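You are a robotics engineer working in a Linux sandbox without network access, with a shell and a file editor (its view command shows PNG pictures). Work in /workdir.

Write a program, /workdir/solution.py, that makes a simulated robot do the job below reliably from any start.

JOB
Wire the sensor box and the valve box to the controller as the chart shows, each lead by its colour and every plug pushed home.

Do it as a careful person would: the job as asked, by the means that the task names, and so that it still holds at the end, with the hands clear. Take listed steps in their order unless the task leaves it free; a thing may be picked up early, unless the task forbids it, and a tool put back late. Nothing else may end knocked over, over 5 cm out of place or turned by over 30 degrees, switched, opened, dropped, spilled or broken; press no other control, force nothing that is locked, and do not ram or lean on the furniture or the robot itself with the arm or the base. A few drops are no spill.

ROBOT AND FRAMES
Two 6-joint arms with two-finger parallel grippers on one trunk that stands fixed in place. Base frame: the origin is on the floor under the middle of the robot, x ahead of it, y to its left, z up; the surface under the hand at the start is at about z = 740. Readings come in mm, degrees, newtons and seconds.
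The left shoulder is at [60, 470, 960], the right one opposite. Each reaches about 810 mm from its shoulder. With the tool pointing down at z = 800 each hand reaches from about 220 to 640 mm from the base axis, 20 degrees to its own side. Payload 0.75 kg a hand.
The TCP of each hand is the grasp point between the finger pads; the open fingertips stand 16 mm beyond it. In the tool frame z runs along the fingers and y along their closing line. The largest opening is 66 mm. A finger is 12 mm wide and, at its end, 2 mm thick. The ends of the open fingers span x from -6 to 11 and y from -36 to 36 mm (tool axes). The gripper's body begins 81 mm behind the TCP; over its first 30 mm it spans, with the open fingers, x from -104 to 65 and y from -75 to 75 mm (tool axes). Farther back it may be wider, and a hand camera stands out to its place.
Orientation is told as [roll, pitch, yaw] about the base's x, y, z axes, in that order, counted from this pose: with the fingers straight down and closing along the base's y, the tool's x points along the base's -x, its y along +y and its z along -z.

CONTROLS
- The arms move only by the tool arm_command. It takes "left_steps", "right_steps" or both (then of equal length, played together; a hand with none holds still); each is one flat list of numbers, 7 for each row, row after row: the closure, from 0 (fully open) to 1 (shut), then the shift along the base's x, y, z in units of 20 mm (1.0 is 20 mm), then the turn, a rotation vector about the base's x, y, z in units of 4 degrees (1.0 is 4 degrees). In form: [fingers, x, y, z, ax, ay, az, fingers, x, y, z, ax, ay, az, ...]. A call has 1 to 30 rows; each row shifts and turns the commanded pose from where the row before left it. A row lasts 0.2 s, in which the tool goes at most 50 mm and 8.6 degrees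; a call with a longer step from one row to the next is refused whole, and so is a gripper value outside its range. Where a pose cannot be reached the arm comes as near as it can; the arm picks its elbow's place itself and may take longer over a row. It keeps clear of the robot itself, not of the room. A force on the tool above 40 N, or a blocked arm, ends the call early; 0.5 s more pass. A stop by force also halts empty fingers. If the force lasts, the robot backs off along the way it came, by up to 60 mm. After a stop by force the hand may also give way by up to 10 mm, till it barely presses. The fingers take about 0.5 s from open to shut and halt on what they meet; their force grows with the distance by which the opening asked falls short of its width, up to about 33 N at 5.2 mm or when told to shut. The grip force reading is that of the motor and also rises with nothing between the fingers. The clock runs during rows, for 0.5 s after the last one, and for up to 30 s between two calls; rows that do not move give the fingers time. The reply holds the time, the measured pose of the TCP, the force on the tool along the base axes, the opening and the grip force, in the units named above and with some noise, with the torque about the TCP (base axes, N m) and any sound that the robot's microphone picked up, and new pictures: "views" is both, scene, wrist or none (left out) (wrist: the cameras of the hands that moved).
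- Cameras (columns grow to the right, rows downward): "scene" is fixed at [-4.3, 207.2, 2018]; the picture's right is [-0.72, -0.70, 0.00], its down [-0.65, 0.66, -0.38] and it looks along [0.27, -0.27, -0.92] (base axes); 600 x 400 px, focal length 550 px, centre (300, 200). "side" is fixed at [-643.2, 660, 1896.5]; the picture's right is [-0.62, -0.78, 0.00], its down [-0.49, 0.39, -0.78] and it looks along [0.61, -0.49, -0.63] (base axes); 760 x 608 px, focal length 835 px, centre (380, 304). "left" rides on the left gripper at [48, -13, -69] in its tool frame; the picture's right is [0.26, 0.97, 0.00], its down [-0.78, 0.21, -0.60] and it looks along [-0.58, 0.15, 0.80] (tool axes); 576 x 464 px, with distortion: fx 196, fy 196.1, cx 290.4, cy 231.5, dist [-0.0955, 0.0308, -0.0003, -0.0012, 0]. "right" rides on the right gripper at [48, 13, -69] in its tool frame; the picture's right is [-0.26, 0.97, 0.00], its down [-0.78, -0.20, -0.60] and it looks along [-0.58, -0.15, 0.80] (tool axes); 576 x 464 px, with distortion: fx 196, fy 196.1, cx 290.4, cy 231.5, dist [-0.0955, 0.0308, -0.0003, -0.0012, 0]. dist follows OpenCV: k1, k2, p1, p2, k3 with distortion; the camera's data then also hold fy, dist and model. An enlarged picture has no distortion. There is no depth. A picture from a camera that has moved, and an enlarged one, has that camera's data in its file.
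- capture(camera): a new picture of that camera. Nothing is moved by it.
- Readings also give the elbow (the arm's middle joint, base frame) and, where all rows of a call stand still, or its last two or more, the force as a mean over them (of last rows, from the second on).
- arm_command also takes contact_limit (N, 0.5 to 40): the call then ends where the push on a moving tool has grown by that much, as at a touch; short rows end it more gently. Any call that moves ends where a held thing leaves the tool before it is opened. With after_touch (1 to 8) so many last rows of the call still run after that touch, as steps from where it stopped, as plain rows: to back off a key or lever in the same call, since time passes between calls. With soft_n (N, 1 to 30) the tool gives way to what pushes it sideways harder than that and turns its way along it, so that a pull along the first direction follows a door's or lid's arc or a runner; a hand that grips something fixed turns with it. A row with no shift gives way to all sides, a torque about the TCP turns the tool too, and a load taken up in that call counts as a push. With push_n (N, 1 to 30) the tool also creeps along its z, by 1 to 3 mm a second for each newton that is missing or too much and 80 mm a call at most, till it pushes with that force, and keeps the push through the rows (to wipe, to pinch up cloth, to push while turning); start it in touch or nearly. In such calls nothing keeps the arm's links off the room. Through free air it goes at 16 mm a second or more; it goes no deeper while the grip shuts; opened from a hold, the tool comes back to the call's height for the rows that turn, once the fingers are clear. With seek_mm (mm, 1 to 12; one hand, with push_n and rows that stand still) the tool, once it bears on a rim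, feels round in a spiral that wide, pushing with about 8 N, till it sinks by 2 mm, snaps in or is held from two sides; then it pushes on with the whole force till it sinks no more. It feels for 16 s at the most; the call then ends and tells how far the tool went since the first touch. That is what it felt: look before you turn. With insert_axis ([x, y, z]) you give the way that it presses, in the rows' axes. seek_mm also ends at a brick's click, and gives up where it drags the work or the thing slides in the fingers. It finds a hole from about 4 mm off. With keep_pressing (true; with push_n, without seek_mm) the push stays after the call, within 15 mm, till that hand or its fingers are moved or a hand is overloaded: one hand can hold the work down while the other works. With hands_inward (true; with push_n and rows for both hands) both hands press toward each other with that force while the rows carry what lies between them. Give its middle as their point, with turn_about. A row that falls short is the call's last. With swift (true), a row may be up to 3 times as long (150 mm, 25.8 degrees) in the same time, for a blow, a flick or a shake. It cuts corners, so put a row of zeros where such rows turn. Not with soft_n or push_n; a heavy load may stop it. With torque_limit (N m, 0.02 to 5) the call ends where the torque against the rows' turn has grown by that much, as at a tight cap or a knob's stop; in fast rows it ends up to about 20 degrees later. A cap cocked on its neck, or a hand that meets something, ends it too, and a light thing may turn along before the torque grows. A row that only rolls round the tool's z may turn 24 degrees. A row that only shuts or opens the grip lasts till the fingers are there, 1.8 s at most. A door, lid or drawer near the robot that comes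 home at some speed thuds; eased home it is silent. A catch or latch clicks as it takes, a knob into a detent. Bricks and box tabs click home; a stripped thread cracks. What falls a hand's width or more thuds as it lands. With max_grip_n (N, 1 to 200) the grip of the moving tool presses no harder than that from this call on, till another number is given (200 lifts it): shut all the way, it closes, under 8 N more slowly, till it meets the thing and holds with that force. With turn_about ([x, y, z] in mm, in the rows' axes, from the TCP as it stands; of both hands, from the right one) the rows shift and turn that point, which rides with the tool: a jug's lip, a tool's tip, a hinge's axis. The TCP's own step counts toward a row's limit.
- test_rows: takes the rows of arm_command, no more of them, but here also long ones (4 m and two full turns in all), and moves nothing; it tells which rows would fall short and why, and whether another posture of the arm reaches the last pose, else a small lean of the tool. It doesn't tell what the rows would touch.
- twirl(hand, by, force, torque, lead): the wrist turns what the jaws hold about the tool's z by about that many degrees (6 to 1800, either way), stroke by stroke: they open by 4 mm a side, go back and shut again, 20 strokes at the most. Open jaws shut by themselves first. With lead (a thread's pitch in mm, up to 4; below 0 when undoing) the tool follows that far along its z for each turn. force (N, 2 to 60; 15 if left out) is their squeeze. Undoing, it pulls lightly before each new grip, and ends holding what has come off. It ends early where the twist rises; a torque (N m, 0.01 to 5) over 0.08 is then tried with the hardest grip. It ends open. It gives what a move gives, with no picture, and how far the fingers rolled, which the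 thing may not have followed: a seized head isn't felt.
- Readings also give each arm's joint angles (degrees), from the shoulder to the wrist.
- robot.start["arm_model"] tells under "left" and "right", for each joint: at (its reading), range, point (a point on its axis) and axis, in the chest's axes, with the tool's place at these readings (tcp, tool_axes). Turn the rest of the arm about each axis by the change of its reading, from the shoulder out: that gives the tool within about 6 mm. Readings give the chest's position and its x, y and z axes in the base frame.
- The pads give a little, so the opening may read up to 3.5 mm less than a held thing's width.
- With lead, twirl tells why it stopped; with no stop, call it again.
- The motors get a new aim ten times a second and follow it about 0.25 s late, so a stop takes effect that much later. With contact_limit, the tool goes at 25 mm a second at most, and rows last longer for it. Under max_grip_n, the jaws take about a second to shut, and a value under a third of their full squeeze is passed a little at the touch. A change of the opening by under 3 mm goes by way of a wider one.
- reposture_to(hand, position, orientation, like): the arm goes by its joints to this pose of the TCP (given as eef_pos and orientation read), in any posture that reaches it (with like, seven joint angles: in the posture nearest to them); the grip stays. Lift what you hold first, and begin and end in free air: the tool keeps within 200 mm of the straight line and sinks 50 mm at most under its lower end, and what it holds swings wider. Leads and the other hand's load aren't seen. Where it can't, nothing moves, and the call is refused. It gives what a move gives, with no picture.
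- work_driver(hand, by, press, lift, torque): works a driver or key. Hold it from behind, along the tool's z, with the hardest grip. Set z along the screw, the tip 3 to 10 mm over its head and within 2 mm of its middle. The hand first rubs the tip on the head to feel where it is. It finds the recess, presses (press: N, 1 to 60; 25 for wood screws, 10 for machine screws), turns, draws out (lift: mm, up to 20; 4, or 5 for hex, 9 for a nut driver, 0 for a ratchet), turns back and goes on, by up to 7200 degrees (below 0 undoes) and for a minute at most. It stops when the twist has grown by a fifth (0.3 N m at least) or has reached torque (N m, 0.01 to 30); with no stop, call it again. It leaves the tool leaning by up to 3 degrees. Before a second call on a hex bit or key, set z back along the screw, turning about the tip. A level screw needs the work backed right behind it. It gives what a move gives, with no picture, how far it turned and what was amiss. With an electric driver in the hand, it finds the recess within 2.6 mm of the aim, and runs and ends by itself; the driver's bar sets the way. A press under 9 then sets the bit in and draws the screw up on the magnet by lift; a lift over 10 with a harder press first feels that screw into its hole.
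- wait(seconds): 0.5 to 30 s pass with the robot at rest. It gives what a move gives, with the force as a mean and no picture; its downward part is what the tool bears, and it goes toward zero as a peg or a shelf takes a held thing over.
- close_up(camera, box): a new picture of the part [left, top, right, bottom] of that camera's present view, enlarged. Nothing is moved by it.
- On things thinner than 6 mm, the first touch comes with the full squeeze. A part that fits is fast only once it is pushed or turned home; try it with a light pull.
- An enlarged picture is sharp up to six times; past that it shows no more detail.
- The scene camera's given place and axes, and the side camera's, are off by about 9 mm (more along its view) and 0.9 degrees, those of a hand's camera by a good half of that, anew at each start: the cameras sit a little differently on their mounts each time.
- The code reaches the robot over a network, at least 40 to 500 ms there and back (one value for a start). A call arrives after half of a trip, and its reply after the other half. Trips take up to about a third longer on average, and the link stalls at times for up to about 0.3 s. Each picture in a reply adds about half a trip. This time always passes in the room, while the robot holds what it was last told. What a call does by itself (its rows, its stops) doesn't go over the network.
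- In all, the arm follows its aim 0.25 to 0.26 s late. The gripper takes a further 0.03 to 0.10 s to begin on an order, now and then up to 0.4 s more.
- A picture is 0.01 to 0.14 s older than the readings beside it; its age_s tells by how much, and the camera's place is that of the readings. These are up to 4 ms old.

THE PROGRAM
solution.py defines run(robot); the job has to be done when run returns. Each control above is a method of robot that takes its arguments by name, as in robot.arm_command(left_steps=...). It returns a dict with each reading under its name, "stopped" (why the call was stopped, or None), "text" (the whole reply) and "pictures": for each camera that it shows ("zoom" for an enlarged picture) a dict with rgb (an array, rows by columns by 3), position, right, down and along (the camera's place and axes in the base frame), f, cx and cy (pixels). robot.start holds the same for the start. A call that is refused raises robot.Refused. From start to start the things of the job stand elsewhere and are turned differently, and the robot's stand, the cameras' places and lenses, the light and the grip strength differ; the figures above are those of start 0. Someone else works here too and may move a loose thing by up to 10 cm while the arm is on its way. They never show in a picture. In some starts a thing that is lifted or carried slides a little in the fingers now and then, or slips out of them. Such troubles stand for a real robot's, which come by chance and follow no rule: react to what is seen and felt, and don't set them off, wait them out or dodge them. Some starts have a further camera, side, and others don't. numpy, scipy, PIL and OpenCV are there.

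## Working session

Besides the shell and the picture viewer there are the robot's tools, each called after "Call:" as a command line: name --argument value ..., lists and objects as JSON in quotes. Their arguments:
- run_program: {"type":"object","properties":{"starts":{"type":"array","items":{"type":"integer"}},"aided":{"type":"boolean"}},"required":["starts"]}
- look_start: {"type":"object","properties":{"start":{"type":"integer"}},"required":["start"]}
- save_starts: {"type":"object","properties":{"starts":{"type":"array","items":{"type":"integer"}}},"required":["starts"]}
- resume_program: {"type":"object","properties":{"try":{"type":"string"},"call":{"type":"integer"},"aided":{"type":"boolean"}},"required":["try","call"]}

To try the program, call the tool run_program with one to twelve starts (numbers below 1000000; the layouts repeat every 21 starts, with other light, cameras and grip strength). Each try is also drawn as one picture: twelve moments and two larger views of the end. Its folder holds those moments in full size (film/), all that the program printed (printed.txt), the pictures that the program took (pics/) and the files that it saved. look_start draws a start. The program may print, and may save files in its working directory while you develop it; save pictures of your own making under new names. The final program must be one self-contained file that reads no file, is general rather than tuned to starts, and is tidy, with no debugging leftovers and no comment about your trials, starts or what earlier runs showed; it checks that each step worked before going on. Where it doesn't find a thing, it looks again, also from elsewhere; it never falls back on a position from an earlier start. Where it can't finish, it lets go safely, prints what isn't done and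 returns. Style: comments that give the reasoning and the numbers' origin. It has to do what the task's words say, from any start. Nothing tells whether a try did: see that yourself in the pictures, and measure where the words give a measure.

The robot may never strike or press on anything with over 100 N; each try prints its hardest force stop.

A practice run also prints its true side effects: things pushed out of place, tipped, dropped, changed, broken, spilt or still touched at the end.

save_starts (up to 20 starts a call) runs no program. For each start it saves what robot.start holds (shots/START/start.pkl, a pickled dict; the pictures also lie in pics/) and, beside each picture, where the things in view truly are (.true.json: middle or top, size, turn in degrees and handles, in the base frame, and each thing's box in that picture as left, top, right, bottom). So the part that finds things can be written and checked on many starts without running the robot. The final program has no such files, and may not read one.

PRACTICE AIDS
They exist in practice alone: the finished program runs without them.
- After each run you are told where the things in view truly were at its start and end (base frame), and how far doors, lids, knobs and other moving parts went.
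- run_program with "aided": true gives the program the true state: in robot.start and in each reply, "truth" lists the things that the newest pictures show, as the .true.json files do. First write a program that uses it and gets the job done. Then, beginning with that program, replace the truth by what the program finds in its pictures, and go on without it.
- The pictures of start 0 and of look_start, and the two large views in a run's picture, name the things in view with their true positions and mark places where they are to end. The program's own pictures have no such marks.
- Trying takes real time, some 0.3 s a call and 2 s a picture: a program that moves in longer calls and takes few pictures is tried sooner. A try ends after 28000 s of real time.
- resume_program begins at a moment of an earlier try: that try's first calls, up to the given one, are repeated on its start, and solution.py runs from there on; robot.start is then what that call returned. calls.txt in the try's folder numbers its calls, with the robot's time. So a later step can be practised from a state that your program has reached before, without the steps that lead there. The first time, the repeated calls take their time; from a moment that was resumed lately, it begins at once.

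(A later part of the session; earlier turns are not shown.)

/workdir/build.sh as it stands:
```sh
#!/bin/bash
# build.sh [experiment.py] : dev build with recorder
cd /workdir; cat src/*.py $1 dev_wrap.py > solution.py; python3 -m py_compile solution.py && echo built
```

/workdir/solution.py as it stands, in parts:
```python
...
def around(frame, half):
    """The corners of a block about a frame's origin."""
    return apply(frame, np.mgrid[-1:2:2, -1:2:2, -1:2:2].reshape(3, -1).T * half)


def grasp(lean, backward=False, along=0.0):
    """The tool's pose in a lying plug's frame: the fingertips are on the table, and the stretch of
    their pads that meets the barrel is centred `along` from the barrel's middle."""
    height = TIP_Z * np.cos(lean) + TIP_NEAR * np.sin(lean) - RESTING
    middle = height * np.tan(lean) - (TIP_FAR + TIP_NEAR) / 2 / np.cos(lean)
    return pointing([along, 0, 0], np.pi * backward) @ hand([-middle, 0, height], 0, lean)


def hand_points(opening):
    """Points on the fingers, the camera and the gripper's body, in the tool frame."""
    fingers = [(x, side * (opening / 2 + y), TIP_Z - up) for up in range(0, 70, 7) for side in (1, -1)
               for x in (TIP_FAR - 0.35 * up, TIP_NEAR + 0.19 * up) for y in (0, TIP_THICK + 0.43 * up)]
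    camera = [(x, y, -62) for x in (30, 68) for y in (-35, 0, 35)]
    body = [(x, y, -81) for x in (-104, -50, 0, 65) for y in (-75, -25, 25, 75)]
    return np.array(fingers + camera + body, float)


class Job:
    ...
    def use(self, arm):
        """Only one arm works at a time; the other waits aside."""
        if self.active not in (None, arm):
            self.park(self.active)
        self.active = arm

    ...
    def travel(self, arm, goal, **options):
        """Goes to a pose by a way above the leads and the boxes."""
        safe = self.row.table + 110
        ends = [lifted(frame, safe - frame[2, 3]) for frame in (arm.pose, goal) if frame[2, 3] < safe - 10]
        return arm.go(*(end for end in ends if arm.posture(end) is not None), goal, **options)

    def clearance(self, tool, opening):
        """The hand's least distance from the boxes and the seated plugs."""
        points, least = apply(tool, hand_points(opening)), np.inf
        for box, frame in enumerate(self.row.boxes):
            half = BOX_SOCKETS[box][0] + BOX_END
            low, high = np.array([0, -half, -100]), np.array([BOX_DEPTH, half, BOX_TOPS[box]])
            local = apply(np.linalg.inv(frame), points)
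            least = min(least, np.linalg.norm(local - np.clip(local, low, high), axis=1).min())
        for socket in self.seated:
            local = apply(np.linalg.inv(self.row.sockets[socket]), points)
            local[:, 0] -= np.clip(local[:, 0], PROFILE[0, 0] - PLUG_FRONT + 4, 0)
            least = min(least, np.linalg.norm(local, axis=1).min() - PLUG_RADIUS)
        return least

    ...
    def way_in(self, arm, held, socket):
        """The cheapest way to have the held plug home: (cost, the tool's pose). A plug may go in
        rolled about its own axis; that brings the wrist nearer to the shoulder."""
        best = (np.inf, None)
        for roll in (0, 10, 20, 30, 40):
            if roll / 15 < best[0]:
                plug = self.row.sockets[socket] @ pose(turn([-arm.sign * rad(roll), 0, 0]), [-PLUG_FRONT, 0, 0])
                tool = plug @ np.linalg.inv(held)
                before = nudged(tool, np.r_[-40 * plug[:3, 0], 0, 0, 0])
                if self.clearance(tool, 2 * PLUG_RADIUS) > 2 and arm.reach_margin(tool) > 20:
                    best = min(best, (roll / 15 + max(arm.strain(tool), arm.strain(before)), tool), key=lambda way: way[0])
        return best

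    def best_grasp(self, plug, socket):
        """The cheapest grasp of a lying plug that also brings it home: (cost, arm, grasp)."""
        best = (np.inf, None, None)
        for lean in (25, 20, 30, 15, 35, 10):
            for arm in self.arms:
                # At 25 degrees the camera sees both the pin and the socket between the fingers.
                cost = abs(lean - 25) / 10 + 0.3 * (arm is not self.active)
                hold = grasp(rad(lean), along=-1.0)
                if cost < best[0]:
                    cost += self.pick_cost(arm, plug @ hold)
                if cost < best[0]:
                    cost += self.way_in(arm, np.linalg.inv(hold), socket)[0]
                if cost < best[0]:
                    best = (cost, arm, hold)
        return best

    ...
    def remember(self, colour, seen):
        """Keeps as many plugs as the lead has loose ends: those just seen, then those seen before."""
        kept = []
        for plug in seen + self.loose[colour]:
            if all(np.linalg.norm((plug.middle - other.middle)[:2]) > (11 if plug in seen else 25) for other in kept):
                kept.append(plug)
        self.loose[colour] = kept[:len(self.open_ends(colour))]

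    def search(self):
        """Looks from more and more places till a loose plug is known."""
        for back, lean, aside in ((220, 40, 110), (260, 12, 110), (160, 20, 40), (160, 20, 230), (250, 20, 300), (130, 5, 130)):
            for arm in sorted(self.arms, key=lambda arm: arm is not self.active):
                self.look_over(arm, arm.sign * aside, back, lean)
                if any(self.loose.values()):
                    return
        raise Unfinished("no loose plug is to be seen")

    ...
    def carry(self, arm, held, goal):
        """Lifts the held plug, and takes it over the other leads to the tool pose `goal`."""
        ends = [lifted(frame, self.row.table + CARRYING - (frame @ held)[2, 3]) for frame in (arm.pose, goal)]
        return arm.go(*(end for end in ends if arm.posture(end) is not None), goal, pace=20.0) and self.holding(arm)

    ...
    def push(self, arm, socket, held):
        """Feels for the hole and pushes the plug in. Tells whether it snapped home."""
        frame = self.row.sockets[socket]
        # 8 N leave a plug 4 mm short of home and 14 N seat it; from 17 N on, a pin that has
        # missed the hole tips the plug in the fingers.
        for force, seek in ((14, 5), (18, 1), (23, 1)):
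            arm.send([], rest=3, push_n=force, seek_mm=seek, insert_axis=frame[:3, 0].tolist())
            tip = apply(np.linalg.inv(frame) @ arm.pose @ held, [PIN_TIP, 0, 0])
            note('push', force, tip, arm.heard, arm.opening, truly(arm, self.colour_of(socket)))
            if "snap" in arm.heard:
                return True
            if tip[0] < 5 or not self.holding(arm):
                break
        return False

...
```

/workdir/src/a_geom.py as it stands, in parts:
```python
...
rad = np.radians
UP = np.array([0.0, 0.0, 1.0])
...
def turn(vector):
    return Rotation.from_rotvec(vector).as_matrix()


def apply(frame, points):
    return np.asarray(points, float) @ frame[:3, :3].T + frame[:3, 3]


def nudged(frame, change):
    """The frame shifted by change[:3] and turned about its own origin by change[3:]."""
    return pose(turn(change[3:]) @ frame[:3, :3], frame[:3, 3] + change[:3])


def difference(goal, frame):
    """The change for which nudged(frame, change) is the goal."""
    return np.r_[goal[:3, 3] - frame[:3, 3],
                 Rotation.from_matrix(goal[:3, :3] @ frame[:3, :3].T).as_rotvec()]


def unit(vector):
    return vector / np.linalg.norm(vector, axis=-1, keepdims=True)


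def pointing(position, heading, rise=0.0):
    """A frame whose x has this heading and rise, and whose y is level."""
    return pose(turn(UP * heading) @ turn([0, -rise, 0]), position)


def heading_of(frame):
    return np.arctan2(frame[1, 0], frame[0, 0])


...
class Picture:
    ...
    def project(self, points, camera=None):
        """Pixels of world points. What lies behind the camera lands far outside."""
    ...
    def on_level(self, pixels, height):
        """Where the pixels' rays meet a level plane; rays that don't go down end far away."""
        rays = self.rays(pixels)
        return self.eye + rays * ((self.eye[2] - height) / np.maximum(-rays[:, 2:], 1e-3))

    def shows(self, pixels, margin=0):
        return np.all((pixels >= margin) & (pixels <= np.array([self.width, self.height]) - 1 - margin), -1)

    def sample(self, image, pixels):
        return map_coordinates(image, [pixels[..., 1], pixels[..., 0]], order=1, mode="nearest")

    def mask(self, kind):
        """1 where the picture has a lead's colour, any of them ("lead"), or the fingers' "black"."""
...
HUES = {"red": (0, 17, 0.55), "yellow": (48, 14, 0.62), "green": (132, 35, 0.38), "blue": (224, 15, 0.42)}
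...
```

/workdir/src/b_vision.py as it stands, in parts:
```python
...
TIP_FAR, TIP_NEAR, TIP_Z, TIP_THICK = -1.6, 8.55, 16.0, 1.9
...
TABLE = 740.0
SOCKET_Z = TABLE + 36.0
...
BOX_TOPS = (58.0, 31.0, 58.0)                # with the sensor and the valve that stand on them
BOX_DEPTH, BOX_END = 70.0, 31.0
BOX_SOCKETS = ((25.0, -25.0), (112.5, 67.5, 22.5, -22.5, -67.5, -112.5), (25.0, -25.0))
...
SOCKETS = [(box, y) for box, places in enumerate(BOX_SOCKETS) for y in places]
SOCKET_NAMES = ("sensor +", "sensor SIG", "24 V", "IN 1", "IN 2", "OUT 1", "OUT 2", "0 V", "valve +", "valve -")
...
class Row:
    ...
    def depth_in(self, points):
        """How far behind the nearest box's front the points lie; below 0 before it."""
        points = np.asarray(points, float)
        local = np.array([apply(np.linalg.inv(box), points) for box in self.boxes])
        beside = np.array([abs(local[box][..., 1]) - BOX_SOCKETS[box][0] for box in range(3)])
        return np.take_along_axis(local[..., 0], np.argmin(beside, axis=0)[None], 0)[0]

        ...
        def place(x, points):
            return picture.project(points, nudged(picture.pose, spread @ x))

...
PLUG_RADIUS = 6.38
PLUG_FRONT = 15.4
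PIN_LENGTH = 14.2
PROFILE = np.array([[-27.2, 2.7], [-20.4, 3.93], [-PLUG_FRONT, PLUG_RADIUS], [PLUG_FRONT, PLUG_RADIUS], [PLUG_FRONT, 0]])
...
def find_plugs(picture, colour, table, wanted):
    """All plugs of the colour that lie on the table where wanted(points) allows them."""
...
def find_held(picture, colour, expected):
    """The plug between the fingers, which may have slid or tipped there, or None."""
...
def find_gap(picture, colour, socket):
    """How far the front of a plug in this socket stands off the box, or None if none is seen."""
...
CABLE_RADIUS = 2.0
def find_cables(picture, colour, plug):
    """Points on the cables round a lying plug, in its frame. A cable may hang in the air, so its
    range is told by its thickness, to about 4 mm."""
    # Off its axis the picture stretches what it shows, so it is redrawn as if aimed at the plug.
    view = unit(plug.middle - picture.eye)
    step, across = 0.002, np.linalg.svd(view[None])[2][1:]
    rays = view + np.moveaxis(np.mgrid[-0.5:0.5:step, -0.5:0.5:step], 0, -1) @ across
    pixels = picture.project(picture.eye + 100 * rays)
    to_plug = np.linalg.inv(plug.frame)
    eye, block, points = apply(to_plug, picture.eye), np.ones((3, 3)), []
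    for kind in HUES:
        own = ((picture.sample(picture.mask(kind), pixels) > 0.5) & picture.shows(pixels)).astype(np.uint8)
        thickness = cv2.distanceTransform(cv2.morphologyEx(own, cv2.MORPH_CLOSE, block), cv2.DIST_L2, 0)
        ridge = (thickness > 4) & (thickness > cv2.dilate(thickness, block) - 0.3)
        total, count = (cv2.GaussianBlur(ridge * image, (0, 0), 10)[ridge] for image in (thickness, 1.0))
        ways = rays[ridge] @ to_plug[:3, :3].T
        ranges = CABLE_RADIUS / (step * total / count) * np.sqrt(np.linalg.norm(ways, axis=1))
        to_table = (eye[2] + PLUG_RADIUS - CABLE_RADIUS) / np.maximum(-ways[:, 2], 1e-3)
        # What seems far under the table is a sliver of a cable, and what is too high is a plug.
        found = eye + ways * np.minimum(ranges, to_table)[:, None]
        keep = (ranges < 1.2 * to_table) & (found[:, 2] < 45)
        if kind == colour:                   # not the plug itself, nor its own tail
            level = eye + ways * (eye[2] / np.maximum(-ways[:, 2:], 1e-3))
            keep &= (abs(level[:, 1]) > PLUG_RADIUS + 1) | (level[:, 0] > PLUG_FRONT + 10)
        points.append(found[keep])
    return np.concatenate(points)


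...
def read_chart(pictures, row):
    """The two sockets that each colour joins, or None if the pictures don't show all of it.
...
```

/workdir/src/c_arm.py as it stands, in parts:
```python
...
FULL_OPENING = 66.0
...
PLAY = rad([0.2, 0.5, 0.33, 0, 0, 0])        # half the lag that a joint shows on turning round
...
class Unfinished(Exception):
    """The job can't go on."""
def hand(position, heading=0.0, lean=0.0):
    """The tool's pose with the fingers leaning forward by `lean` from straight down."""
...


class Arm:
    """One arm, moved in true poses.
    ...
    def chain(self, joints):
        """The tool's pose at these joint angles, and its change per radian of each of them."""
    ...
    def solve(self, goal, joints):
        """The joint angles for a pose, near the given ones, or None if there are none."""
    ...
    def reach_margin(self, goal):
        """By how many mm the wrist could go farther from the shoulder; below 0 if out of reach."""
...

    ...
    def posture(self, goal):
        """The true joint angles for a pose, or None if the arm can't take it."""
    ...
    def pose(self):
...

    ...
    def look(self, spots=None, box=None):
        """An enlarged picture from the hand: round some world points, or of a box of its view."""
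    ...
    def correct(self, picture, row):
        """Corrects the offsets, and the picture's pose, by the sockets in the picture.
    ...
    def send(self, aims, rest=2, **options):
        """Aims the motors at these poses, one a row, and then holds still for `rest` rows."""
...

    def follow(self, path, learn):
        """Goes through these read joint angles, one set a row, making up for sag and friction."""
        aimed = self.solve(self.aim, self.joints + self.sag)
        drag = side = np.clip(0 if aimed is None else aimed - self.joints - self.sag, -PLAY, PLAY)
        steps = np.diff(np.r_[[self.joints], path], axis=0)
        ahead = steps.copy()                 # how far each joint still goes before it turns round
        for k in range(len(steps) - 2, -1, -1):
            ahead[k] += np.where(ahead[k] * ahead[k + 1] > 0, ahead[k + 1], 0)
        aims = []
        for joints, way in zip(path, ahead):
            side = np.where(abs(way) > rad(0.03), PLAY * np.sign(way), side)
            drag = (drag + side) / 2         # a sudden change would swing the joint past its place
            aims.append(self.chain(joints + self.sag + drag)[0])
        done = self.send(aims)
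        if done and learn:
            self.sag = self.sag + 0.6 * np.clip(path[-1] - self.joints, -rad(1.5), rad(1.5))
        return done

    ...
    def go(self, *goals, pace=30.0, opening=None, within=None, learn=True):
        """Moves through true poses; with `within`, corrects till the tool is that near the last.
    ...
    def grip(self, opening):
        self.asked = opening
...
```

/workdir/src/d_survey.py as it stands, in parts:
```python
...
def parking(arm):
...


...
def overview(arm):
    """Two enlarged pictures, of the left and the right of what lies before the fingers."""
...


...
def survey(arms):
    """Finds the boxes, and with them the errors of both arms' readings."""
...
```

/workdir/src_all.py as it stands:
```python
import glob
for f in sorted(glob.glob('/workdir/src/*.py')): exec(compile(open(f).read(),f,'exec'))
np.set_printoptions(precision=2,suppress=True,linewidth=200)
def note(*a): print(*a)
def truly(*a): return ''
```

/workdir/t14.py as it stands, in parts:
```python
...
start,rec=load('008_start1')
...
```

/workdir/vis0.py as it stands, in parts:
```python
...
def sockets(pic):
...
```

View /workdir/v/a.png

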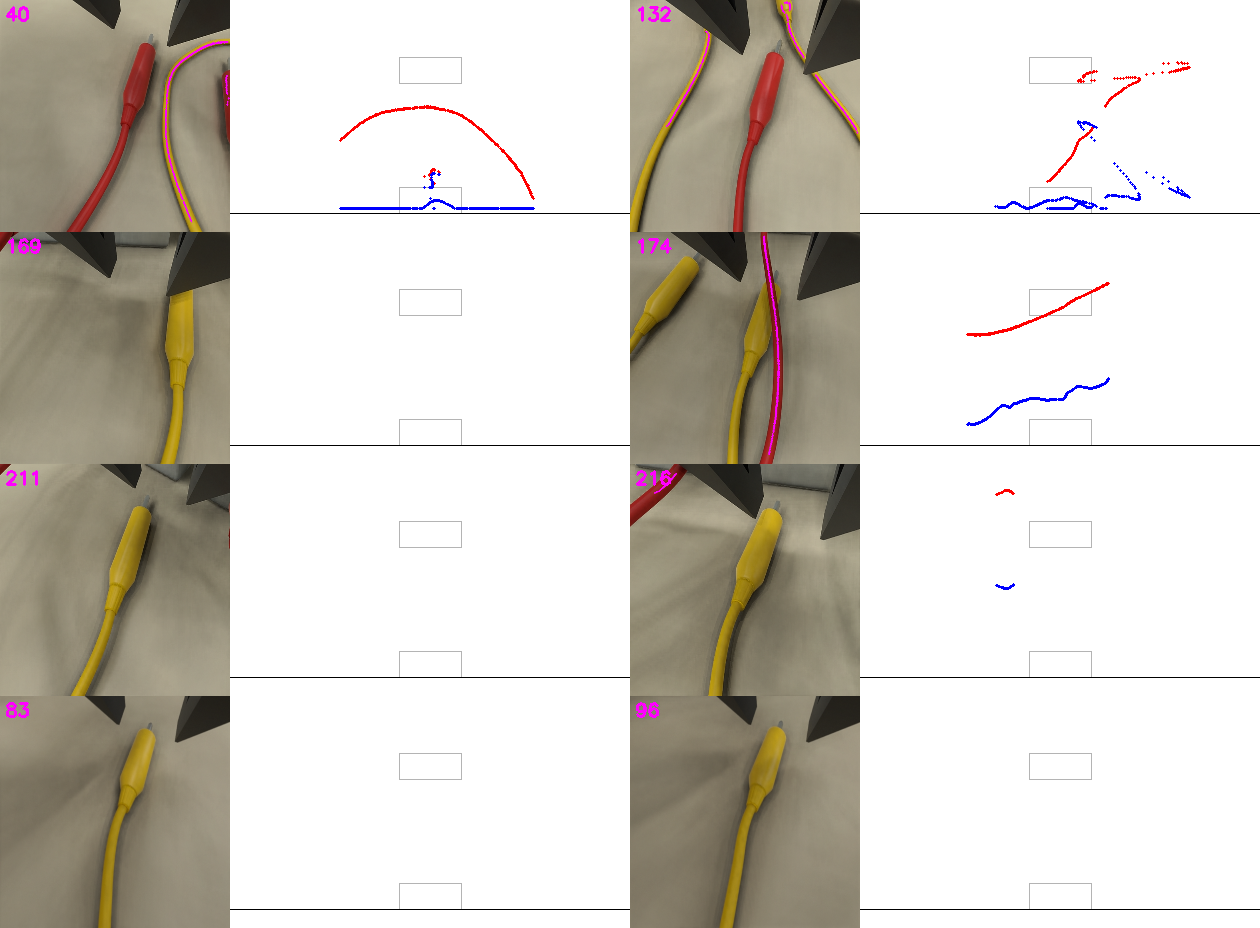

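```bash
cd /workdir && cp src/e_job.py e_job_old.py && python3 - <<'E'
s=open('src/b_vision.py').read()
s=s.replace('''        total, count = (cv2.GaussianBlur(ridge * image, (0, 0), 10)[ridge] for image in (thickness, 1.0))
''','''        count, total, squares = (cv2.GaussianBlur(ridge * thickness ** power, (0, 0), 10)[ridge] for power in range(3))
''')
s=s.replace('''        # What seems far under the table is a sliver of a cable, and what is too high is a plug.
        found = eye + ways * np.minimum(ranges, to_table)[:, None]
        keep = (ranges < 1.2 * to_table) & (found[:, 2] < 45)
''','''        # What seems far under the table is a sliver of a cable; what is too high, or tapers, is a plug.
        found = eye + ways * np.minimum(ranges, to_table)[:, None]
        keep = (ranges < 1.2 * to_table) & (found[:, 2] < 45) & (squares * count < 1.01 * total ** 2)
''')
open('src/b_vision.py','w').write(s)

s=open('src/c_arm.py').read()
s=s.replace('''    def follow(self, path, learn):''','''    def back_off(self, shift):
        """Shifts the aim blindly. After a push that ended without a stop, nobody knows where the
        motors are aimed; in free air that can be told from the readings again."""
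        if self.send([nudged(self.aim, np.r_[shift, 0, 0, 0])]):
            way = np.linalg.solve(self.chain(self.joints)[1], np.r_[shift, 0, 0, 0])
            self.aim = self.chain(self.joints + self.sag + PLAY * np.sign(way))[0]

    def follow(self, path, learn):''')
open('src/c_arm.py','w').write(s)
E
cat > src/e_job.py <<'E'


# ---------------------------------------------------------------- the job

PIN_TIP = PLUG_FRONT + PIN_LENGTH
RESTING = 6.0                                # a lying plug's axis above the table
CARRYING = 66.0                              # a carried one's: it clears the seated plugs
HOVER = 48.0                                 # the fingertips above the table, clear of hanging cables
SKIM = 15.0                                  # the same, just clear of a lying barrel
GRIPPED = (8.5, 12.6)                        # the barrel, as the yielding pads let the opening read it
AJAR = 21.0                                  # 4 mm of air on each side of the barrel


def shifted(frame, shift):
    return nudged(frame, np.r_[shift, 0, 0, 0])


def lifted(frame, height):
    return shifted(frame, UP * height)


def around(frame, half):
    """The corners of a block about a frame's origin."""
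    return apply(frame, np.mgrid[-1:2:2, -1:2:2, -1:2:2].reshape(3, -1).T * half)


def grasp(lean, backward=False):
    """The tool's pose in a lying plug's frame: the fingertips are on the table, and the stretch of
    their pads that meets the barrel is centred on it."""
    height = TIP_Z * np.cos(lean) + TIP_NEAR * np.sin(lean) - RESTING
    middle = height * np.tan(lean) - (TIP_FAR + TIP_NEAR) / 2 / np.cos(lean)
    return pointing([-1, 0, 0], np.pi * backward) @ hand([-middle, 0, height], 0, lean)


def hand_points(opening):
    """Points on the fingers, the camera and the gripper's body, in the tool frame."""
    fingers = [(x, side * (opening / 2 + y), TIP_Z - up) for up in range(0, 70, 7) for side in (1, -1)
               for x in (TIP_FAR - 0.35 * up, TIP_NEAR + 0.19 * up) for y in (0, TIP_THICK + 0.43 * up)]
    camera = [(x, y, -62) for x in (30, 68) for y in (-35, 0, 35)]
    body = [(x, y, -81) for x in (-104, -50, 0, 65) for y in (-75, -25, 25, 75)]
    return np.array(fingers + camera + body, float)


def holding(arm):
    return GRIPPED[0] < arm.opening < GRIPPED[1]


def cheapest(options):
    return min(options, key=lambda option: option[0])


class Job:
    def __init__(self, robot):
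        self.arms = [Arm(robot, side) for side in ("left", "right")]
        self.active = self.arms[-1]
        self.row, self.wiring = None, {}
        self.seated = set()                  # the sockets whose plugs are home
        self.loose = {colour: [] for colour in HUES}
        self.views = {}                      # each arm's last pictures of the table
        self.setbacks = []                   # where a plug lay when a try with it failed

    def colour_of(self, socket):
        return next(colour for colour, ends in self.wiring.items() if socket in ends)

    def open_ends(self, *colours):
        return [socket for colour in colours or self.wiring for socket in self.wiring[colour] if socket not in self.seated]

    def setbacks_at(self, place):
        return sum(np.linalg.norm((place - other)[:2]) < 25 for other in self.setbacks)

    # -- room to move

    def use(self, arm):
        """Only one arm works at a time; the other waits aside."""
        if arm is not self.active:
            self.park(self.active)
        self.active = arm

    def park(self, arm):
        self.travel(arm, parking(arm), opening=FULL_OPENING)

    def travel(self, arm, goal, **options):
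        """Goes to a pose by a way above the leads and the boxes."""
        safe = TABLE + 110
        ends = [lifted(frame, safe - frame[2, 3]) for frame in (arm.pose, goal) if frame[2, 3] < safe - 10]
        return arm.go(*(end for end in ends if arm.posture(end) is not None), goal, **options)

    def clearance(self, tool, opening):
        """The hand's least distance from the boxes and the seated plugs."""
        points, least = apply(tool, hand_points(opening)), np.inf
        for box, frame in enumerate(self.row.boxes):
            half = BOX_SOCKETS[box][0] + BOX_END
            low, high = np.array([0, -half, -100]), np.array([BOX_DEPTH, half, BOX_TOPS[box]])
            local = apply(np.linalg.inv(frame), points)
            least = min(least, np.linalg.norm(local - np.clip(local, low, high), axis=1).min())
        for socket in self.seated:
            local = apply(np.linalg.inv(self.row.sockets[socket]), points)
            local[:, 0] -= np.clip(local[:, 0], PROFILE[0, 0] - PLUG_FRONT + 4, 0)
            least = min(least, np.linalg.norm(local, axis=1).min() - PLUG_RADIUS)
        return least

    # -- planning

    def pick_cost(self, arm, tool):
        """What it costs to come down to this pose at the table; inf if that can't be done."""
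        room = min(self.clearance(lifted(tool, height), AJAR) for height in (0, HOVER / 2, HOVER))
        if room < 2:
            return np.inf
        return max(arm.strain(tool), arm.strain(lifted(tool, HOVER))) + max(0, 10 - room) / 4

    def way_in(self, arm, held, socket):
        """The cheapest way to have the held plug home: (cost, the tool's pose). A plug may go in
        rolled about its own axis; that brings the wrist nearer to the shoulder."""
        best = (np.inf, None)
        # The farther the arm reaches across, the more it yields sideways when it pushes.
        across = max(0, abs(self.row.middles[socket][1] - arm.pivots[1][1]) - 400) / 40
        for roll in (0, 10, 20, 30, 40):
            if across + roll / 15 < best[0]:
                plug = self.row.sockets[socket] @ pose(turn([-arm.sign * rad(roll), 0, 0]), [-PLUG_FRONT, 0, 0])
                tool = plug @ np.linalg.inv(held)
                if self.clearance(tool, 2 * PLUG_RADIUS) > 2 and arm.reach_margin(tool) > 20:
                    strain = max(arm.strain(tool), arm.strain(shifted(tool, -40 * plug[:3, 0])))
                    best = cheapest([best, (across + roll / 15 + strain, tool)])
        return best

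    def best_grasp(self, plug, socket):
        """The cheapest grasp of a lying plug that also brings it home: (cost, arm, grasp)."""
        best = (np.inf, None, None)
        for lean in (25, 20, 30, 15, 35, 10):
            for arm in self.arms:
                # At 25 degrees the camera sees both the pin and the socket between the fingers.
                cost = abs(lean - 25) / 10 + 0.3 * (arm is not self.active)
                hold = grasp(rad(lean))
                if cost < best[0]:
                    cost += self.pick_cost(arm, plug.frame @ hold)
                if cost < best[0]:
                    cost += self.way_in(arm, np.linalg.inv(hold), socket)[0]
                best = cheapest([best, (cost, arm, hold)])
        return best

    def shadow(self, socket, places, loop=None):
        """How much a plug in this socket would hinder picking at these places. Its cable runs
        straight out for 60 mm, swings toward its `loop`, and reaches the table after about 130 mm."""
        to_socket = np.linalg.inv(self.row.sockets[socket])
        back, aside = (apply(to_socket, places)[:, :2] * [-1, 1]).T
        if loop is not None:
            x, y, _ = apply(to_socket, loop)
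            aside = aside - y * np.clip((back - 60) / max(-x - 60, 100), 0, 1) ** 2
        return np.clip((42 - abs(aside)) / 25, 0, 1) * np.interp(back, [45, 70, 130, 220], [4, 1.5, 1, 0])

    def clutter(self, colour, frame):
        """The share of other leads in the last pictures of where the fingers would grip a plug."""
        spots = apply(frame, np.mgrid[-12:12.1:3, -16:16.1:2, -2:-1].reshape(3, -1).T)
        shares = [0.0]
        for picture in sum(self.views.values(), []):
            pixels = picture.project(spots)
            if picture.shows(pixels).all():
                shares.append(picture.sample(picture.mask("lead") - picture.mask(colour), pixels).mean())
        return max(shares)

    def next_step(self):
        """The loose plug to take next, its socket, and a plug that must first be moved from
        under that socket, or None. The order is the one in which the least comes to hang over
        plugs that are still to be picked up."""
        steps = []
        for colour, plugs in self.loose.items():
            # The left plug goes to the left socket, so that the lead doesn't cross itself.
            plugs, ends = sorted(plugs, key=lambda plug: -plug.middle[1]), self.open_ends(colour)
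            if len(plugs) == 1:
                ends.sort(key=lambda end: np.linalg.norm(self.row.middles[end] - plugs[0].middle))
            steps += zip(plugs, ends)
        places = np.array([plug.middle for plug, _ in steps])
        shadows = np.array([self.shadow(socket, places, apply(plug.frame, [-130, 0, 0])) for plug, socket in steps])
        np.fill_diagonal(shadows, 0)

        @functools.lru_cache(None)
        def cost_from(first, left):
            rest = left - {first}
            return shadows[first, list(rest)].sum() + min((cost_from(k, rest) for k in rest), default=0)

        # A cable across the place of the grip covers an eighth of it. It may well be gone later.
        costs = [cost_from(k, frozenset(range(len(steps)))) + 0.3 * shadows[k].sum()
                 + min(12 * self.clutter(plug.colour, plug.frame), 1.5) + 0.7 * self.setbacks_at(plug.middle)
                 + 0.5 * (len(self.loose[plug.colour]) < len(self.open_ends(plug.colour)))
                 + 0.2 * ((socket < len(SOCKETS) / 2) != (self.active.side == "left"))
                 for k, (plug, socket) in enumerate(steps)]
        note('steps', [(s[1], round(float(c), 1)) for c, s in zip(costs, steps)], 'shadow', shadows[np.argmin(costs)])
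        best = int(np.argmin(costs))
        under = int(np.argmax(shadows[best]))
        return steps[best], steps[under] if shadows[best, under] > 2 and not self.setbacks_at(places[under]) else None

    def free_place(self, arm, plug, hold, socket, joints):
        """Where best to set a plug down with this grasp: (cost, the tool's pose). It should lie free,
        near where it was, and point at the boxes. `joints` is the posture from which it comes."""
        left = apply(np.linalg.inv(self.row.frame), plug.middle)[1]
        lefts = np.unique(np.clip(left + np.arange(-100, 101, 20), -270, 270))    # the table is as wide as the row
        places = apply(self.row.frame, [(-back, y, TABLE + RESTING - SOCKET_Z) for back in (80, 110, 140, 170) for y in lefts])
        costs = (np.linalg.norm(places - plug.middle, axis=1) + abs(places[:, 1] - self.row.middles[socket][1])) / 120
        costs += sum(self.shadow(other, places) * (2 if other in self.seated else 1)
                     for ends in self.wiring.values() for other in ends if other != socket)
        for other in sum(self.loose.values(), []):
            costs += np.clip(6 - np.linalg.norm(places - other.middle, axis=1) / 10, 0, None)
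        costs += [12 * self.clutter(plug.colour, pointing(place, self.row.numbers[3])) + self.setbacks_at(place) for place in places]
        best = (np.inf, None)
        for k in np.argsort(costs)[:15]:
            for heading in (0, 30, -30, 60, -60, 90, -90, 120, -120):
                cost = costs[k] + abs(heading) / 20
                tool = pointing(places[k], self.row.numbers[3] + rad(heading)) @ hold
                if cost < best[0]:
                    cost += self.pick_cost(arm, tool)
                if cost < best[0] and abs(arm.posture(tool) - joints).max() < rad(150):
                    best = (cost, tool)
        return best

    def way_down(self, arm, plug, hold, cables):
        """Where the fingertips should come down, ahead and aside of their place on the barrel, so
        that no cable gets under or between them. From ahead or behind they comb crossing cables
        off the barrel; from aside, shut and above the barrel, they push hanging ones away."""
        middle = apply(hold, [(TIP_FAR + TIP_NEAR) / 2, 0, TIP_Z])[0]
        height = cables[:, 2] + RESTING

        def caught(ahead, aside, opening):
            beyond = np.maximum(abs(cables[:, 0] - middle - ahead) - (TIP_NEAR - TIP_FAR) / 2,
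                                abs(cables[:, 1] - aside) - opening / 2 - TIP_THICK) - CABLE_RADIUS
            return np.clip(1 - beyond / 4, 0, 1)     # the fingers land within about 4 mm

        ways = [(np.inf, 0, 0)]
        for ahead in (0, 8, -8, 16, -16, 24):
            for aside in (0, 14, -14, 22, -22, 30, -30):
                risks = caught(ahead, 0, AJAR)
                if aside:
                    risks = np.maximum(risks * np.interp(height, [6, SKIM - 2, SKIM + 4], [1, 0.5, 0]),
                                       caught(ahead, aside, 0) * (height > 7))
                cost = risks.max(initial=0) + abs(ahead) / 120 + abs(aside) / 120
                tool = plug.frame @ shifted(hold, [ahead, aside, 0])
                if cost < cheapest(ways)[0] and self.pick_cost(arm, tool) < np.inf:
                    ways.append((cost, ahead, aside))
        note('way down', len(cables), cheapest(ways), 'plain', float(caught(0, 0, AJAR).max(initial=0)))
        return cheapest(ways)[1:]

    # -- looking

    def read_wiring(self):
        for x, y, z, lean in ((380, 120, 1070, 55), (330, 40, 1020, 62), (300, 220, 1100, 58), (400, 60, 980, 70)):
            for arm in sorted(self.arms, key=lambda arm: arm is not self.active):
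                self.use(arm)
                if self.travel(arm, hand([x, arm.sign * y, z], 0, rad(lean)), opening=FULL_OPENING):
                    wiring = read_chart(overview(arm), self.row)
                    note('wiring', wiring)
                    # each lead joins one of the end boxes to the controller
                    if wiring and all([SOCKETS[end][0] for end in ends].count(1) == 1 for ends in wiring.values()):
                        return wiring
        raise Unfinished("the chart can't be read")

    def plugs_in(self, picture, colour):
        """The plugs of this colour that lie before the boxes."""
        def on_bench(points):
            return (self.row.depth_in(points) < 10) & (points[:, 0] > 120) & (abs(points[:, 1]) < 620)

        homes = [apply(self.row.sockets[socket], [-PLUG_FRONT, 0, 0]) for socket in self.wiring[colour]]
        plugs = [plug for plug in find_plugs(picture, colour, self.row.table, on_bench) if plug.middle[2] < self.row.table + 22
                 and all(np.linalg.norm(np.cross(unit(plug.middle - picture.eye), home - picture.eye)) > 12 for home in homes)]
        for plug in plugs:
            middle = plug.middle
            if np.linalg.norm(middle - picture.eye) > 160:       # from afar, its size tells its range badly
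                middle = picture.on_level(picture.project(middle[None]), self.row.table + RESTING)[0]
            plug.frame, plug.colour = pointing(middle, heading_of(plug.frame)), colour
        return plugs

    def look_over(self, arm, aside=110.0, back=220.0, lean=40.0):
        """Looks at the table from before the boxes, `aside` from their middle, and notes the plugs."""
        self.use(arm)
        stations = [self.row.frame @ hand([-back, arm.sign * (aside + more), 145], 0, rad(lean - less))
                    for more in (0, 60, 120, 180) for less in (0, 12, 24)]
        station = next((frame for frame in stations if arm.strain(frame) < 2), None)
        if station is None or not self.travel(arm, station, opening=FULL_OPENING):
            return
        pictures = self.views[arm] = overview(arm)
        for picture in pictures:
            picture.pose = arm.pose @ arm.mount
            arm.correct(picture, self.row)
        for colour in HUES:
            if self.open_ends(colour):
                seen = [plug for picture in pictures for plug in self.plugs_in(picture, colour)]
                self.remember(colour, sorted(seen, key=lambda plug: -plug.edges))
        note('over', arm.side, {c: [(*p.middle[:2].round().tolist(), round(np.degrees(heading_of(p.frame))), p.edges) for p in v] for c, v in self.loose.items() if v})

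    def remember(self, colour, seen):
        """Keeps as many plugs as the lead has loose ends: those just seen, then those seen before."""
        kept = []
        for plug in seen + self.loose[colour]:
            if all(np.linalg.norm((plug.middle - other.middle)[:2]) > (11 if plug in seen else 25) for other in kept):
                kept.append(plug)
        self.loose[colour] = kept[:len(self.open_ends(colour))]

    def look_closely(self, arm, plug, hold):
        """The plug as seen from just above it, and the cables round it; None if it isn't there.
        A cable that hides it from one place doesn't from the next."""
        for aside in (0, 30, -30):
            tool = plug.frame @ shifted(hold, [0, aside, HOVER])
            if arm.strain(tool) == np.inf or self.clearance(tool, AJAR + 9) < 2 and aside:
                continue
            if not (arm.go(tool) if arm.pose[2, 3] < tool[2, 3] + 10 else self.travel(arm, tool, opening=AJAR + 9)):
                return None
            picture = arm.look(around(lifted(plug.frame, 10), [48, 35, 18]))
            seen = self.plugs_in(picture, plug.colour)
            note('hover', plug.colour, plug.middle, [(p.middle.round(1).tolist(), round(np.degrees(heading_of(p.frame))), p.edges) for p in seen], truly(arm, plug.colour))
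            for found in seen:
                miss = difference(found.frame, plug.frame)
                if np.linalg.norm(miss[:2]) < 20 and abs(miss[5]) < rad(20):
                    return found, find_cables(picture, plug.colour, found)
        return None

    def look_at_held(self, arm, colour, held, socket):
        """The held plug's pose in the tool frame, or None; the socket beyond it corrects the arm."""
        picture = arm.look(np.r_[around(arm.pose @ held, [32, 12, 10]), around(self.row.sockets[socket], [1, 16, 16])])
        rims = arm.correct(picture, self.row)
        plug = find_held(picture, colour, arm.pose @ held)
        note('slip', plug and difference(np.linalg.inv(arm.pose) @ plug.frame, held) * [1, 1, 1, 57, 57, 57], 'rim', rims[socket], truly(arm, colour))
        return plug and np.linalg.inv(arm.pose) @ plug.frame

    def gap_at(self, socket):
        """Looks at a socket from above: how far its plug is from home, or None if none is seen."""
        frame = self.row.sockets[socket]
        arm = self.arms[int(frame[1, 3] < 0)]
        self.use(arm)
        for back, aside, lean in ((75, 0, 38), (60, 45, 30), (60, -45, 30), (110, 20, 48)):
            views = [frame @ pose(turn([-arm.sign * rad(roll), 0, 0])) @ hand([-back, arm.sign * aside, 75], 0, rad(lean))
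                     for roll in (0, 20, 35)]
            view = next((view for view in views if arm.strain(view) < 3), None)
            if view is not None and self.travel(arm, view, opening=FULL_OPENING):
                picture = arm.look(around(frame @ pose(position=[-20, 0, 0]), [30, 60, 12]))
                gap = find_gap(picture, self.colour_of(socket), frame) if arm.correct(picture, self.row).any() else None
                if gap is not None:
                    return gap
        return None

    # -- handling a plug

    def pick(self, arm, plug, hold):
        """Grips a lying plug. Gives its pose in the tool frame, or None if it wasn't there."""
        self.use(arm)
        self.loose[plug.colour].remove(plug)
        sight = self.look_closely(arm, plug, hold)
        if sight is None:
            return None
        plug, cables = sight
        ahead, aside = self.way_down(arm, plug, hold, cables)

        def at(ahead, aside, height):
            return plug.frame @ shifted(hold, [ahead, aside, height])

        ready = True
        if aside:
            arm.grip(0)
            ready = (arm.go(at(ahead, aside, HOVER), within=3.0) and arm.go(at(ahead, aside, SKIM + 1), within=2.0)
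                     and arm.go(at(ahead, 0, SKIM + 1), pace=6.0))
            arm.grip(AJAR)
        elif np.linalg.norm((arm.pose[:3, 3] - at(ahead, 0, 0)[:3, 3])[:2]) > 5:
            ready = arm.go(at(ahead, 0, HOVER), opening=AJAR)
        ready = ready and arm.go(at(ahead, 0, SKIM), opening=AJAR, within=2.0)
        if ahead:
            ready = ready and arm.go(at(ahead, 0, 1), learn=False) and arm.go(at(0, 0, 1), pace=5.0, learn=False)
        # The last 1.5 mm make sure that the fingertips rest on the table.
        if not (ready and arm.go(at(0, 0, -1.5), learn=False)):
            return None
        note('down', (np.linalg.inv(plug.frame) @ arm.pose)[:3, 3] - hold[:3, 3], arm.force)
        return self.shut_on(arm, plug.frame)

    def shut_on(self, arm, plug):
        """Shuts the fingers, which pushes the plug into their middle plane. Gives its pose there."""
        arm.grip(0)
        note('grip', arm.opening)
        held = np.linalg.inv(arm.pose) @ plug
        axis, across = unit(held[:3, 0] * [1, 0, 1]), np.array([0, np.sign(held[1, 1]), 0])
        return pose(np.c_[axis, across, np.cross(axis, across)], held[:3, 3] * [1, 0, 1])

    def carry(self, arm, held, goal, **options):
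        """Lifts the held plug, and takes it over the other leads to the tool pose `goal`."""
        ends = [lifted(frame, self.row.table + CARRYING - (frame @ held)[2, 3]) for frame in (arm.pose, goal)]
        return arm.go(*(end for end in ends if arm.posture(end) is not None), goal, pace=20.0, **options)

    def let_go(self, arm):
        """Opens the fingers and draws them out along themselves, or else straight up."""
        arm.grip(AJAR + 2)
        if not arm.go(arm.pose @ pose(position=[0, 0, -45]), learn=False):
            arm.go(lifted(arm.pose, 45), learn=False)

    def put_down(self, arm, plug, hold, held, socket):
        """Sets whatever is still in the fingers down on a free place, and lets go."""
        tool = self.free_place(arm, plug, hold, socket, arm.joints + arm.offsets)[1] if arm.opening > 1.0 else None
        if tool is not None:
            lowest = apply(tool @ held, [[PIN_TIP, 0, -2], [-PLUG_FRONT, 0, -RESTING]])[:, 2].min()
            note('put down', tool[:3, 3], np.degrees(heading_of(tool @ held)))
            self.carry(arm, held, lifted(tool, 1.5 + max(0.0, self.row.table - lowest)), learn=False)
        self.let_go(arm)

    def before(self, home, socket, gap):
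        """The tool's pose with the pin's tip this far before the socket, and 0.7 mm high: the hand
        sinks by about that much as it creeps forward."""
        return shifted(home, self.row.sockets[socket][:3, :3] @ [-PIN_LENGTH - gap, 0, 0.7])

    def viewpoint(self, arm, home, socket):
        """A pose before the socket from which the camera sees it between the fingers."""
        return lifted(self.before(home, socket, 16), -3.5) @ pose(position=[0, 0.4 * arm.mount[1, 3], 0])

    def pin_tip(self, arm, held, socket):
        return apply(np.linalg.inv(self.row.sockets[socket]) @ arm.pose @ held, [PIN_TIP, 0, 0])

    def enter(self, arm, held, home, socket):
        """Tries to slide the pin into the hole, gently. The arm stops within 2 mm of its aim but
        the hole takes only 1.3, so it may take some goes. Tells whether the way was free."""
        touches = 0
        for goes_left in range(9, -1, -1):
            # Coming straight in leaves each joint's friction on the side it has during the push.
            if not (arm.go(self.before(home, socket, 9)) and arm.go(self.before(home, socket, 2.5)) and holding(arm)):
                return False
            tip = self.pin_tip(arm, held, socket)
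            note('tip', tip)
            if np.hypot(tip[1], tip[2] - 0.7) < (1.3 if goes_left > 4 else 2.0) or not goes_left:
                touches += 1
                if touches == 4 or not goes_left:        # the last go is left to the robot's own search
                    break
                # The pin goes 8 mm deep before it meets the socket's spring.
                arm.go(self.before(home, socket, -6), pace=3.0, learn=False)
                note('enter', self.pin_tip(arm, held, socket), truly(arm, self.colour_of(socket)))
                if self.pin_tip(arm, held, socket)[0] > 3.2:
                    break
        return True

    def push(self, arm, held, socket, forces):
        """Feels for the hole and pushes the plug in. Tells whether it snapped home."""
        frame, colour = self.row.sockets[socket], self.colour_of(socket)
        for force in forces:
            if force > forces[0]:
                # More force tips the plug in the fingers unless its pin is well in, and straight.
                held = self.look_at_held(arm, colour, held, socket) if arm.stopped and holding(arm) else None
                if held is None or self.pin_tip(arm, held, socket)[0] < 5 or (arm.pose @ held)[:3, 0] @ frame[:3, 0] < 0.97:
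                    break
            arm.send([], rest=3, push_n=force, seek_mm=5 if force == forces[0] else 1, insert_axis=frame[:3, 0].tolist())
            note('push', force, self.pin_tip(arm, held, socket), arm.heard, arm.opening, truly(arm, colour))
            if "snap" in arm.heard:
                return True
        if not arm.stopped:
            arm.back_off(-30 * frame[:3, 0])
        return False

    def plug_in(self, arm, held, socket):
        """Pushes the held plug home from before its socket, or else draws it back. Gives whether it
        is home, and its pose in the tool frame."""
        # 14 N seat a plug that goes in straight; friction on its side may call for more.
        for forces in ((14, 18), (14, 18), (14, 18, 22), (14, 18, 22)):
            if not holding(arm):
                break
            seen = self.look_at_held(arm, self.colour_of(socket), held, socket)
            held = held if seen is None else seen
            home = self.way_in(arm, held, socket)[1]
            if home is None:
                break
            if self.enter(arm, held, home, socket) and self.push(arm, held, socket, forces):
                return True, held
            depth = self.pin_tip(arm, held, socket)[0]
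            if depth > -8:
                arm.go(shifted(arm.pose, (-14 - depth) * self.row.sockets[socket][:3, 0]), pace=6.0, learn=False)
            arm.go(self.viewpoint(arm, home, socket), within=3.0)
        return False, held

    def finish(self, arm, plug, hold, held, socket):
        """Plugs the held plug in, or lays it down again. Tells whether it is home."""
        home, held = self.plug_in(arm, held, socket)
        if home:
            self.seated.add(socket)
            self.let_go(arm)
        else:
            self.put_down(arm, plug, hold, held, socket)
        return home

    def wire(self, plug, socket, arm, hold):
        """Takes a lying plug to its socket. Tells whether it is home."""
        held = self.pick(arm, plug, hold)
        home = None if held is None or not holding(arm) else self.way_in(arm, held, socket)[1]
        if home is None:                     # no plug in the fingers, or a cable as well
            self.let_go(arm)
            return False
        if not self.carry(arm, held, self.viewpoint(arm, home, socket), within=3.0):
            self.put_down(arm, plug, hold, held, socket)
            return False
        return self.finish(arm, plug, hold, held, socket)

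    def move_aside(self, plug, socket):
        """Lays a plug where it is easier to take, by any grasp. Tells whether there was one."""
        best = (np.inf, None, None)
        for lean, backward in ((20, False), (10, False), (0, False), (0, True), (10, True), (20, True)):
            for arm in self.arms:
                hold = grasp(rad(lean), backward)
                cost = self.pick_cost(arm, plug.frame @ hold)
                if cost < best[0]:
                    cost += self.free_place(arm, plug, hold, socket, arm.posture(plug.frame @ hold))[0]
                best = cheapest([best, (cost, arm, hold)])
        _, arm, hold = best
        note('ASIDE', plug.colour, plug.middle, best[0])
        if arm is None:
            return False
        held = self.pick(arm, plug, hold)
        if held is None:
            self.let_go(arm)
        else:
            self.put_down(arm, plug, hold, held, socket)
        return True

    def plug_in_again(self, socket, gap):
        """Draws out a plug that sits in its socket without having snapped, and starts afresh."""
        frame, hold = self.row.sockets[socket], grasp(rad(25))
        _, home, arm = cheapest((*self.way_in(arm, np.linalg.inv(hold), socket), arm) for arm in self.arms)
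        if home is None:
            return
        self.use(arm)
        tool = shifted(home, -gap * frame[:3, 0])
        note('AGAIN', socket, gap)
        if (self.travel(arm, tool @ pose(position=[0, 0, -45]), opening=AJAR)
                and arm.go(tool @ pose(position=[0, 0, -SKIM]), within=2.0) and arm.go(tool, learn=False)):
            held = self.shut_on(arm, tool @ np.linalg.inv(hold))
            if holding(arm) and arm.go(self.before(home, socket, 14), pace=6.0, learn=False):
                arm.go(self.viewpoint(arm, home, socket), within=3.0)
                plug = SimpleNamespace(colour=self.colour_of(socket), middle=(arm.pose @ held)[:3, 3])
                self.finish(arm, plug, hold, held, socket)
                return
        self.let_go(arm)

    # -- the whole

    def search(self):
        """Looks for the missing plugs, from more and more places and in their sockets."""
        stations = ((110, 220, 40), (110, 260, 12), (40, 160, 20), (230, 160, 20), (300, 250, 20), (130, 130, 5))
        for station in stations:
            for arm in sorted(self.arms, key=lambda arm: arm is not self.active):
                self.look_over(arm, *station)
                if any(self.loose.values()):
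                    return
            for socket in self.open_ends() if station is stations[0] else ():
                gap = self.gap_at(socket)
                if gap is not None:
                    return self.plug_in_again(socket, gap)
        raise Unfinished("no loose plug is to be seen")

    def step(self):
        (plug, socket), under = self.next_step()
        _, arm, hold = self.best_grasp(plug, socket)
        note('STEP', plug.colour, socket, arm and arm.side, plug.middle, arm and np.degrees(np.arcsin(hold[0, 2])))
        # A plug that has twice failed where it lies gets a new place.
        if under or arm is None or self.setbacks_at(plug.middle) % 3 == 2:
            plug, socket = under or (plug, socket)
            if not self.move_aside(plug, socket):
                self.loose[plug.colour].remove(plug)
        elif self.wire(plug, socket, arm, hold):
            plug = None
        if plug:
            note('SETBACK')
            self.setbacks.append(plug.middle)
        if self.open_ends():
            self.look_over(self.active)

    def check(self):
        """Looks at every plug once more; those that aren't home count as open again."""
        for socket in sorted(self.seated, reverse=self.active.side == "right"):
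            gap = self.gap_at(socket)
            # A plug that is home seems 1 to 3 mm off the box, and the spring holds any other 4 mm farther.
            if gap is None or gap > 4.5:
                self.seated.remove(socket)
        return not self.open_ends()

    def work(self):
        self.row = survey(self.arms)
        self.wiring = self.read_wiring()
        for arm in sorted(self.arms, key=lambda arm: arm is not self.active):
            self.look_over(arm)
        for _ in range(40):                  # five tries for each plug
            if not self.open_ends() and self.check():
                return
            if any(self.loose.values()):
                self.step()
            else:
                self.search()
        raise Unfinished("too many tries failed")


def run(robot):
    job = Job(robot)
    try:
        job.work()
        print("Done: all plugs snapped home, and are seen in their sockets.")
    except (Unfinished, robot.Refused) as reason:
        missing = [f"{job.colour_of(socket)} to {SOCKET_NAMES[socket]}" for socket in job.open_ends()]
        print(f"Not done, because {reason}. Not known to be home: {', '.join(missing) or 'any plug'}.")
        if job.active.asked == 0:
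            job.let_go(job.active)
    for arm in job.arms:
        job.park(arm)
    note('END', sorted(job.seated), len(job.setbacks))
E
sed -i '1i import functools\nfrom types import SimpleNamespace\n' src/a_geom.py && head -12 src/a_geom.py
cat > dev_wrap.py <<'E'


# ---- development only: records every call
import pickle as _pk, time as _tm, traceback as _tb
_TXT = []
def note(*a):
    _TXT.append(' '.join(np.array2string(x, precision=2, suppress_small=True, max_line_width=200) if isinstance(x, np.ndarray) else ('%.2f' % x if isinstance(x, float) else str(x)) for x in a).replace('np.float64', '').replace('np.int64', ''))
    _TXT[-1] = '[%d] ' % len(_REC) + _TXT[-1]
_REC = []; _POSES = {}; _LAST = []; _JOB = []
_look = Arm.look
def _look2(s, *a, **k):
    for i, p in _LAST: _POSES[i] = p.pose
    p = _look(s, *a, **k); _LAST[:] = _LAST[-1:] + [(len(_REC), p)]
    return p
Arm.look = _look2
_init = Job.__init__
def _init2(s, r): _init(s, r); _JOB.append(s)
Job.__init__ = _init2
class _Wrap:
    def __init__(s, robot):
        s._r = robot; s.start = robot.start; s.Refused = robot.Refused; s.truth = robot.start.get('truth')
    def __getattr__(s, name):
        def call(**kw):
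            r = getattr(s._r, name)(**kw)
            rr = {k: v for k, v in r.items() if k != 'pictures'}
            rr['pictures'] = {c: {k: (cv2.imencode('.png', v, [cv2.IMWRITE_PNG_COMPRESSION, 1])[1] if k == 'rgb' else v) for k, v in p.items()} for c, p in (r.get('pictures') or {}).items()}
            if r.get('truth'): s.truth = r['truth']
            _REC.append((name, kw, rr))
            if r.get('stopped') and 'it sank and bears' not in r['stopped']: note('STOPPED', r['stopped'][:90])
            if r.get('heard') and 'push_n' not in kw: note('HEARD', r['heard'])
            return r
        return call
_run = run
def run(robot):
    t = _tm.time(); c = _tm.process_time()
    try:
        _run(_Wrap(robot))
    except Exception:
        note(_tb.format_exc()); print(_tb.format_exc()[-600:])
    finally:
        note('real', _tm.time() - t, 'cpu', _tm.process_time() - c, 'pics', sum(len(r[2]['pictures']) for r in _REC))
        open('log.txt', 'w').write('\n'.join(_TXT) + '\n')
        for i, p in _LAST: _POSES[i] = p.pose
        _pk.dump((robot.start, _REC), open('rec.pkl', 'wb'))
        _pk.dump((_POSES, _JOB[0].row.numbers if _JOB and _JOB[0].row else None), open('poses.pkl', 'wb'))
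def truly(arm, colour):
    return [(*[int(v) for v in t['centre']], int(t['yaw'] + 90), t['tilt'] - 90) for t in (arm.robot.truth or []) if t['name'] == colour + ' lab plug']
E
./build.sh; cat t14.py; df -h . | tail -1; du -sh runs
```

```text
import functools
from types import SimpleNamespace

import cv2
import numpy as np
from scipy.ndimage import map_coordinates
from scipy.optimize import least_squares
from scipy.spatial.transform import Rotation

rad = np.radians
UP = np.array([0.0, 0.0, 1.0])

built
exec(open('src_all.py').read())
from rec import *
import time
start,rec=load('008_start1')
class R: pass
r=R(); r.start=start
j=Job(r); j.row=Row([514.6,40,776,0,0,0,0,0,0,0])
for l in (0,10,25,35): print(grasp(rad(l))[:3,3])
for a in j.arms: print(np.degrees(a.posture(parking(a))))
for p,h,s in (((428,258),27,0),((456,204),27,2),((402,134),23,1),((425,79),23,4),((382,12),-9,5),((375,-49),-7,8),((452,-176),4,7),((455,-235),4,9),((380,-235),30,9),((340,240),-30,0),((450,100),105,4),((450,100),142,4)):
    t=time.time(); c,a,hold=j.best_grasp(pointing([*p,746],rad(h)),s)
    if a is None: print(p,None); continue
    tool=j.way_in(a,np.linalg.inv(hold),s)[1]
    print(p,h,s,round(c,2),a.side,np.degrees(np.arcsin(hold[0,2])).round(),np.degrees(a.posture(pointing([*p,746],rad(h))@hold)).round(),'roll',np.degrees(np.arcsin(tool[2,1])).round(),np.degrees(a.posture(tool)).round(),round(time.time()-t,2))
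/dev/vda        252G  2.4G   79G   3% /
748M	runs
```

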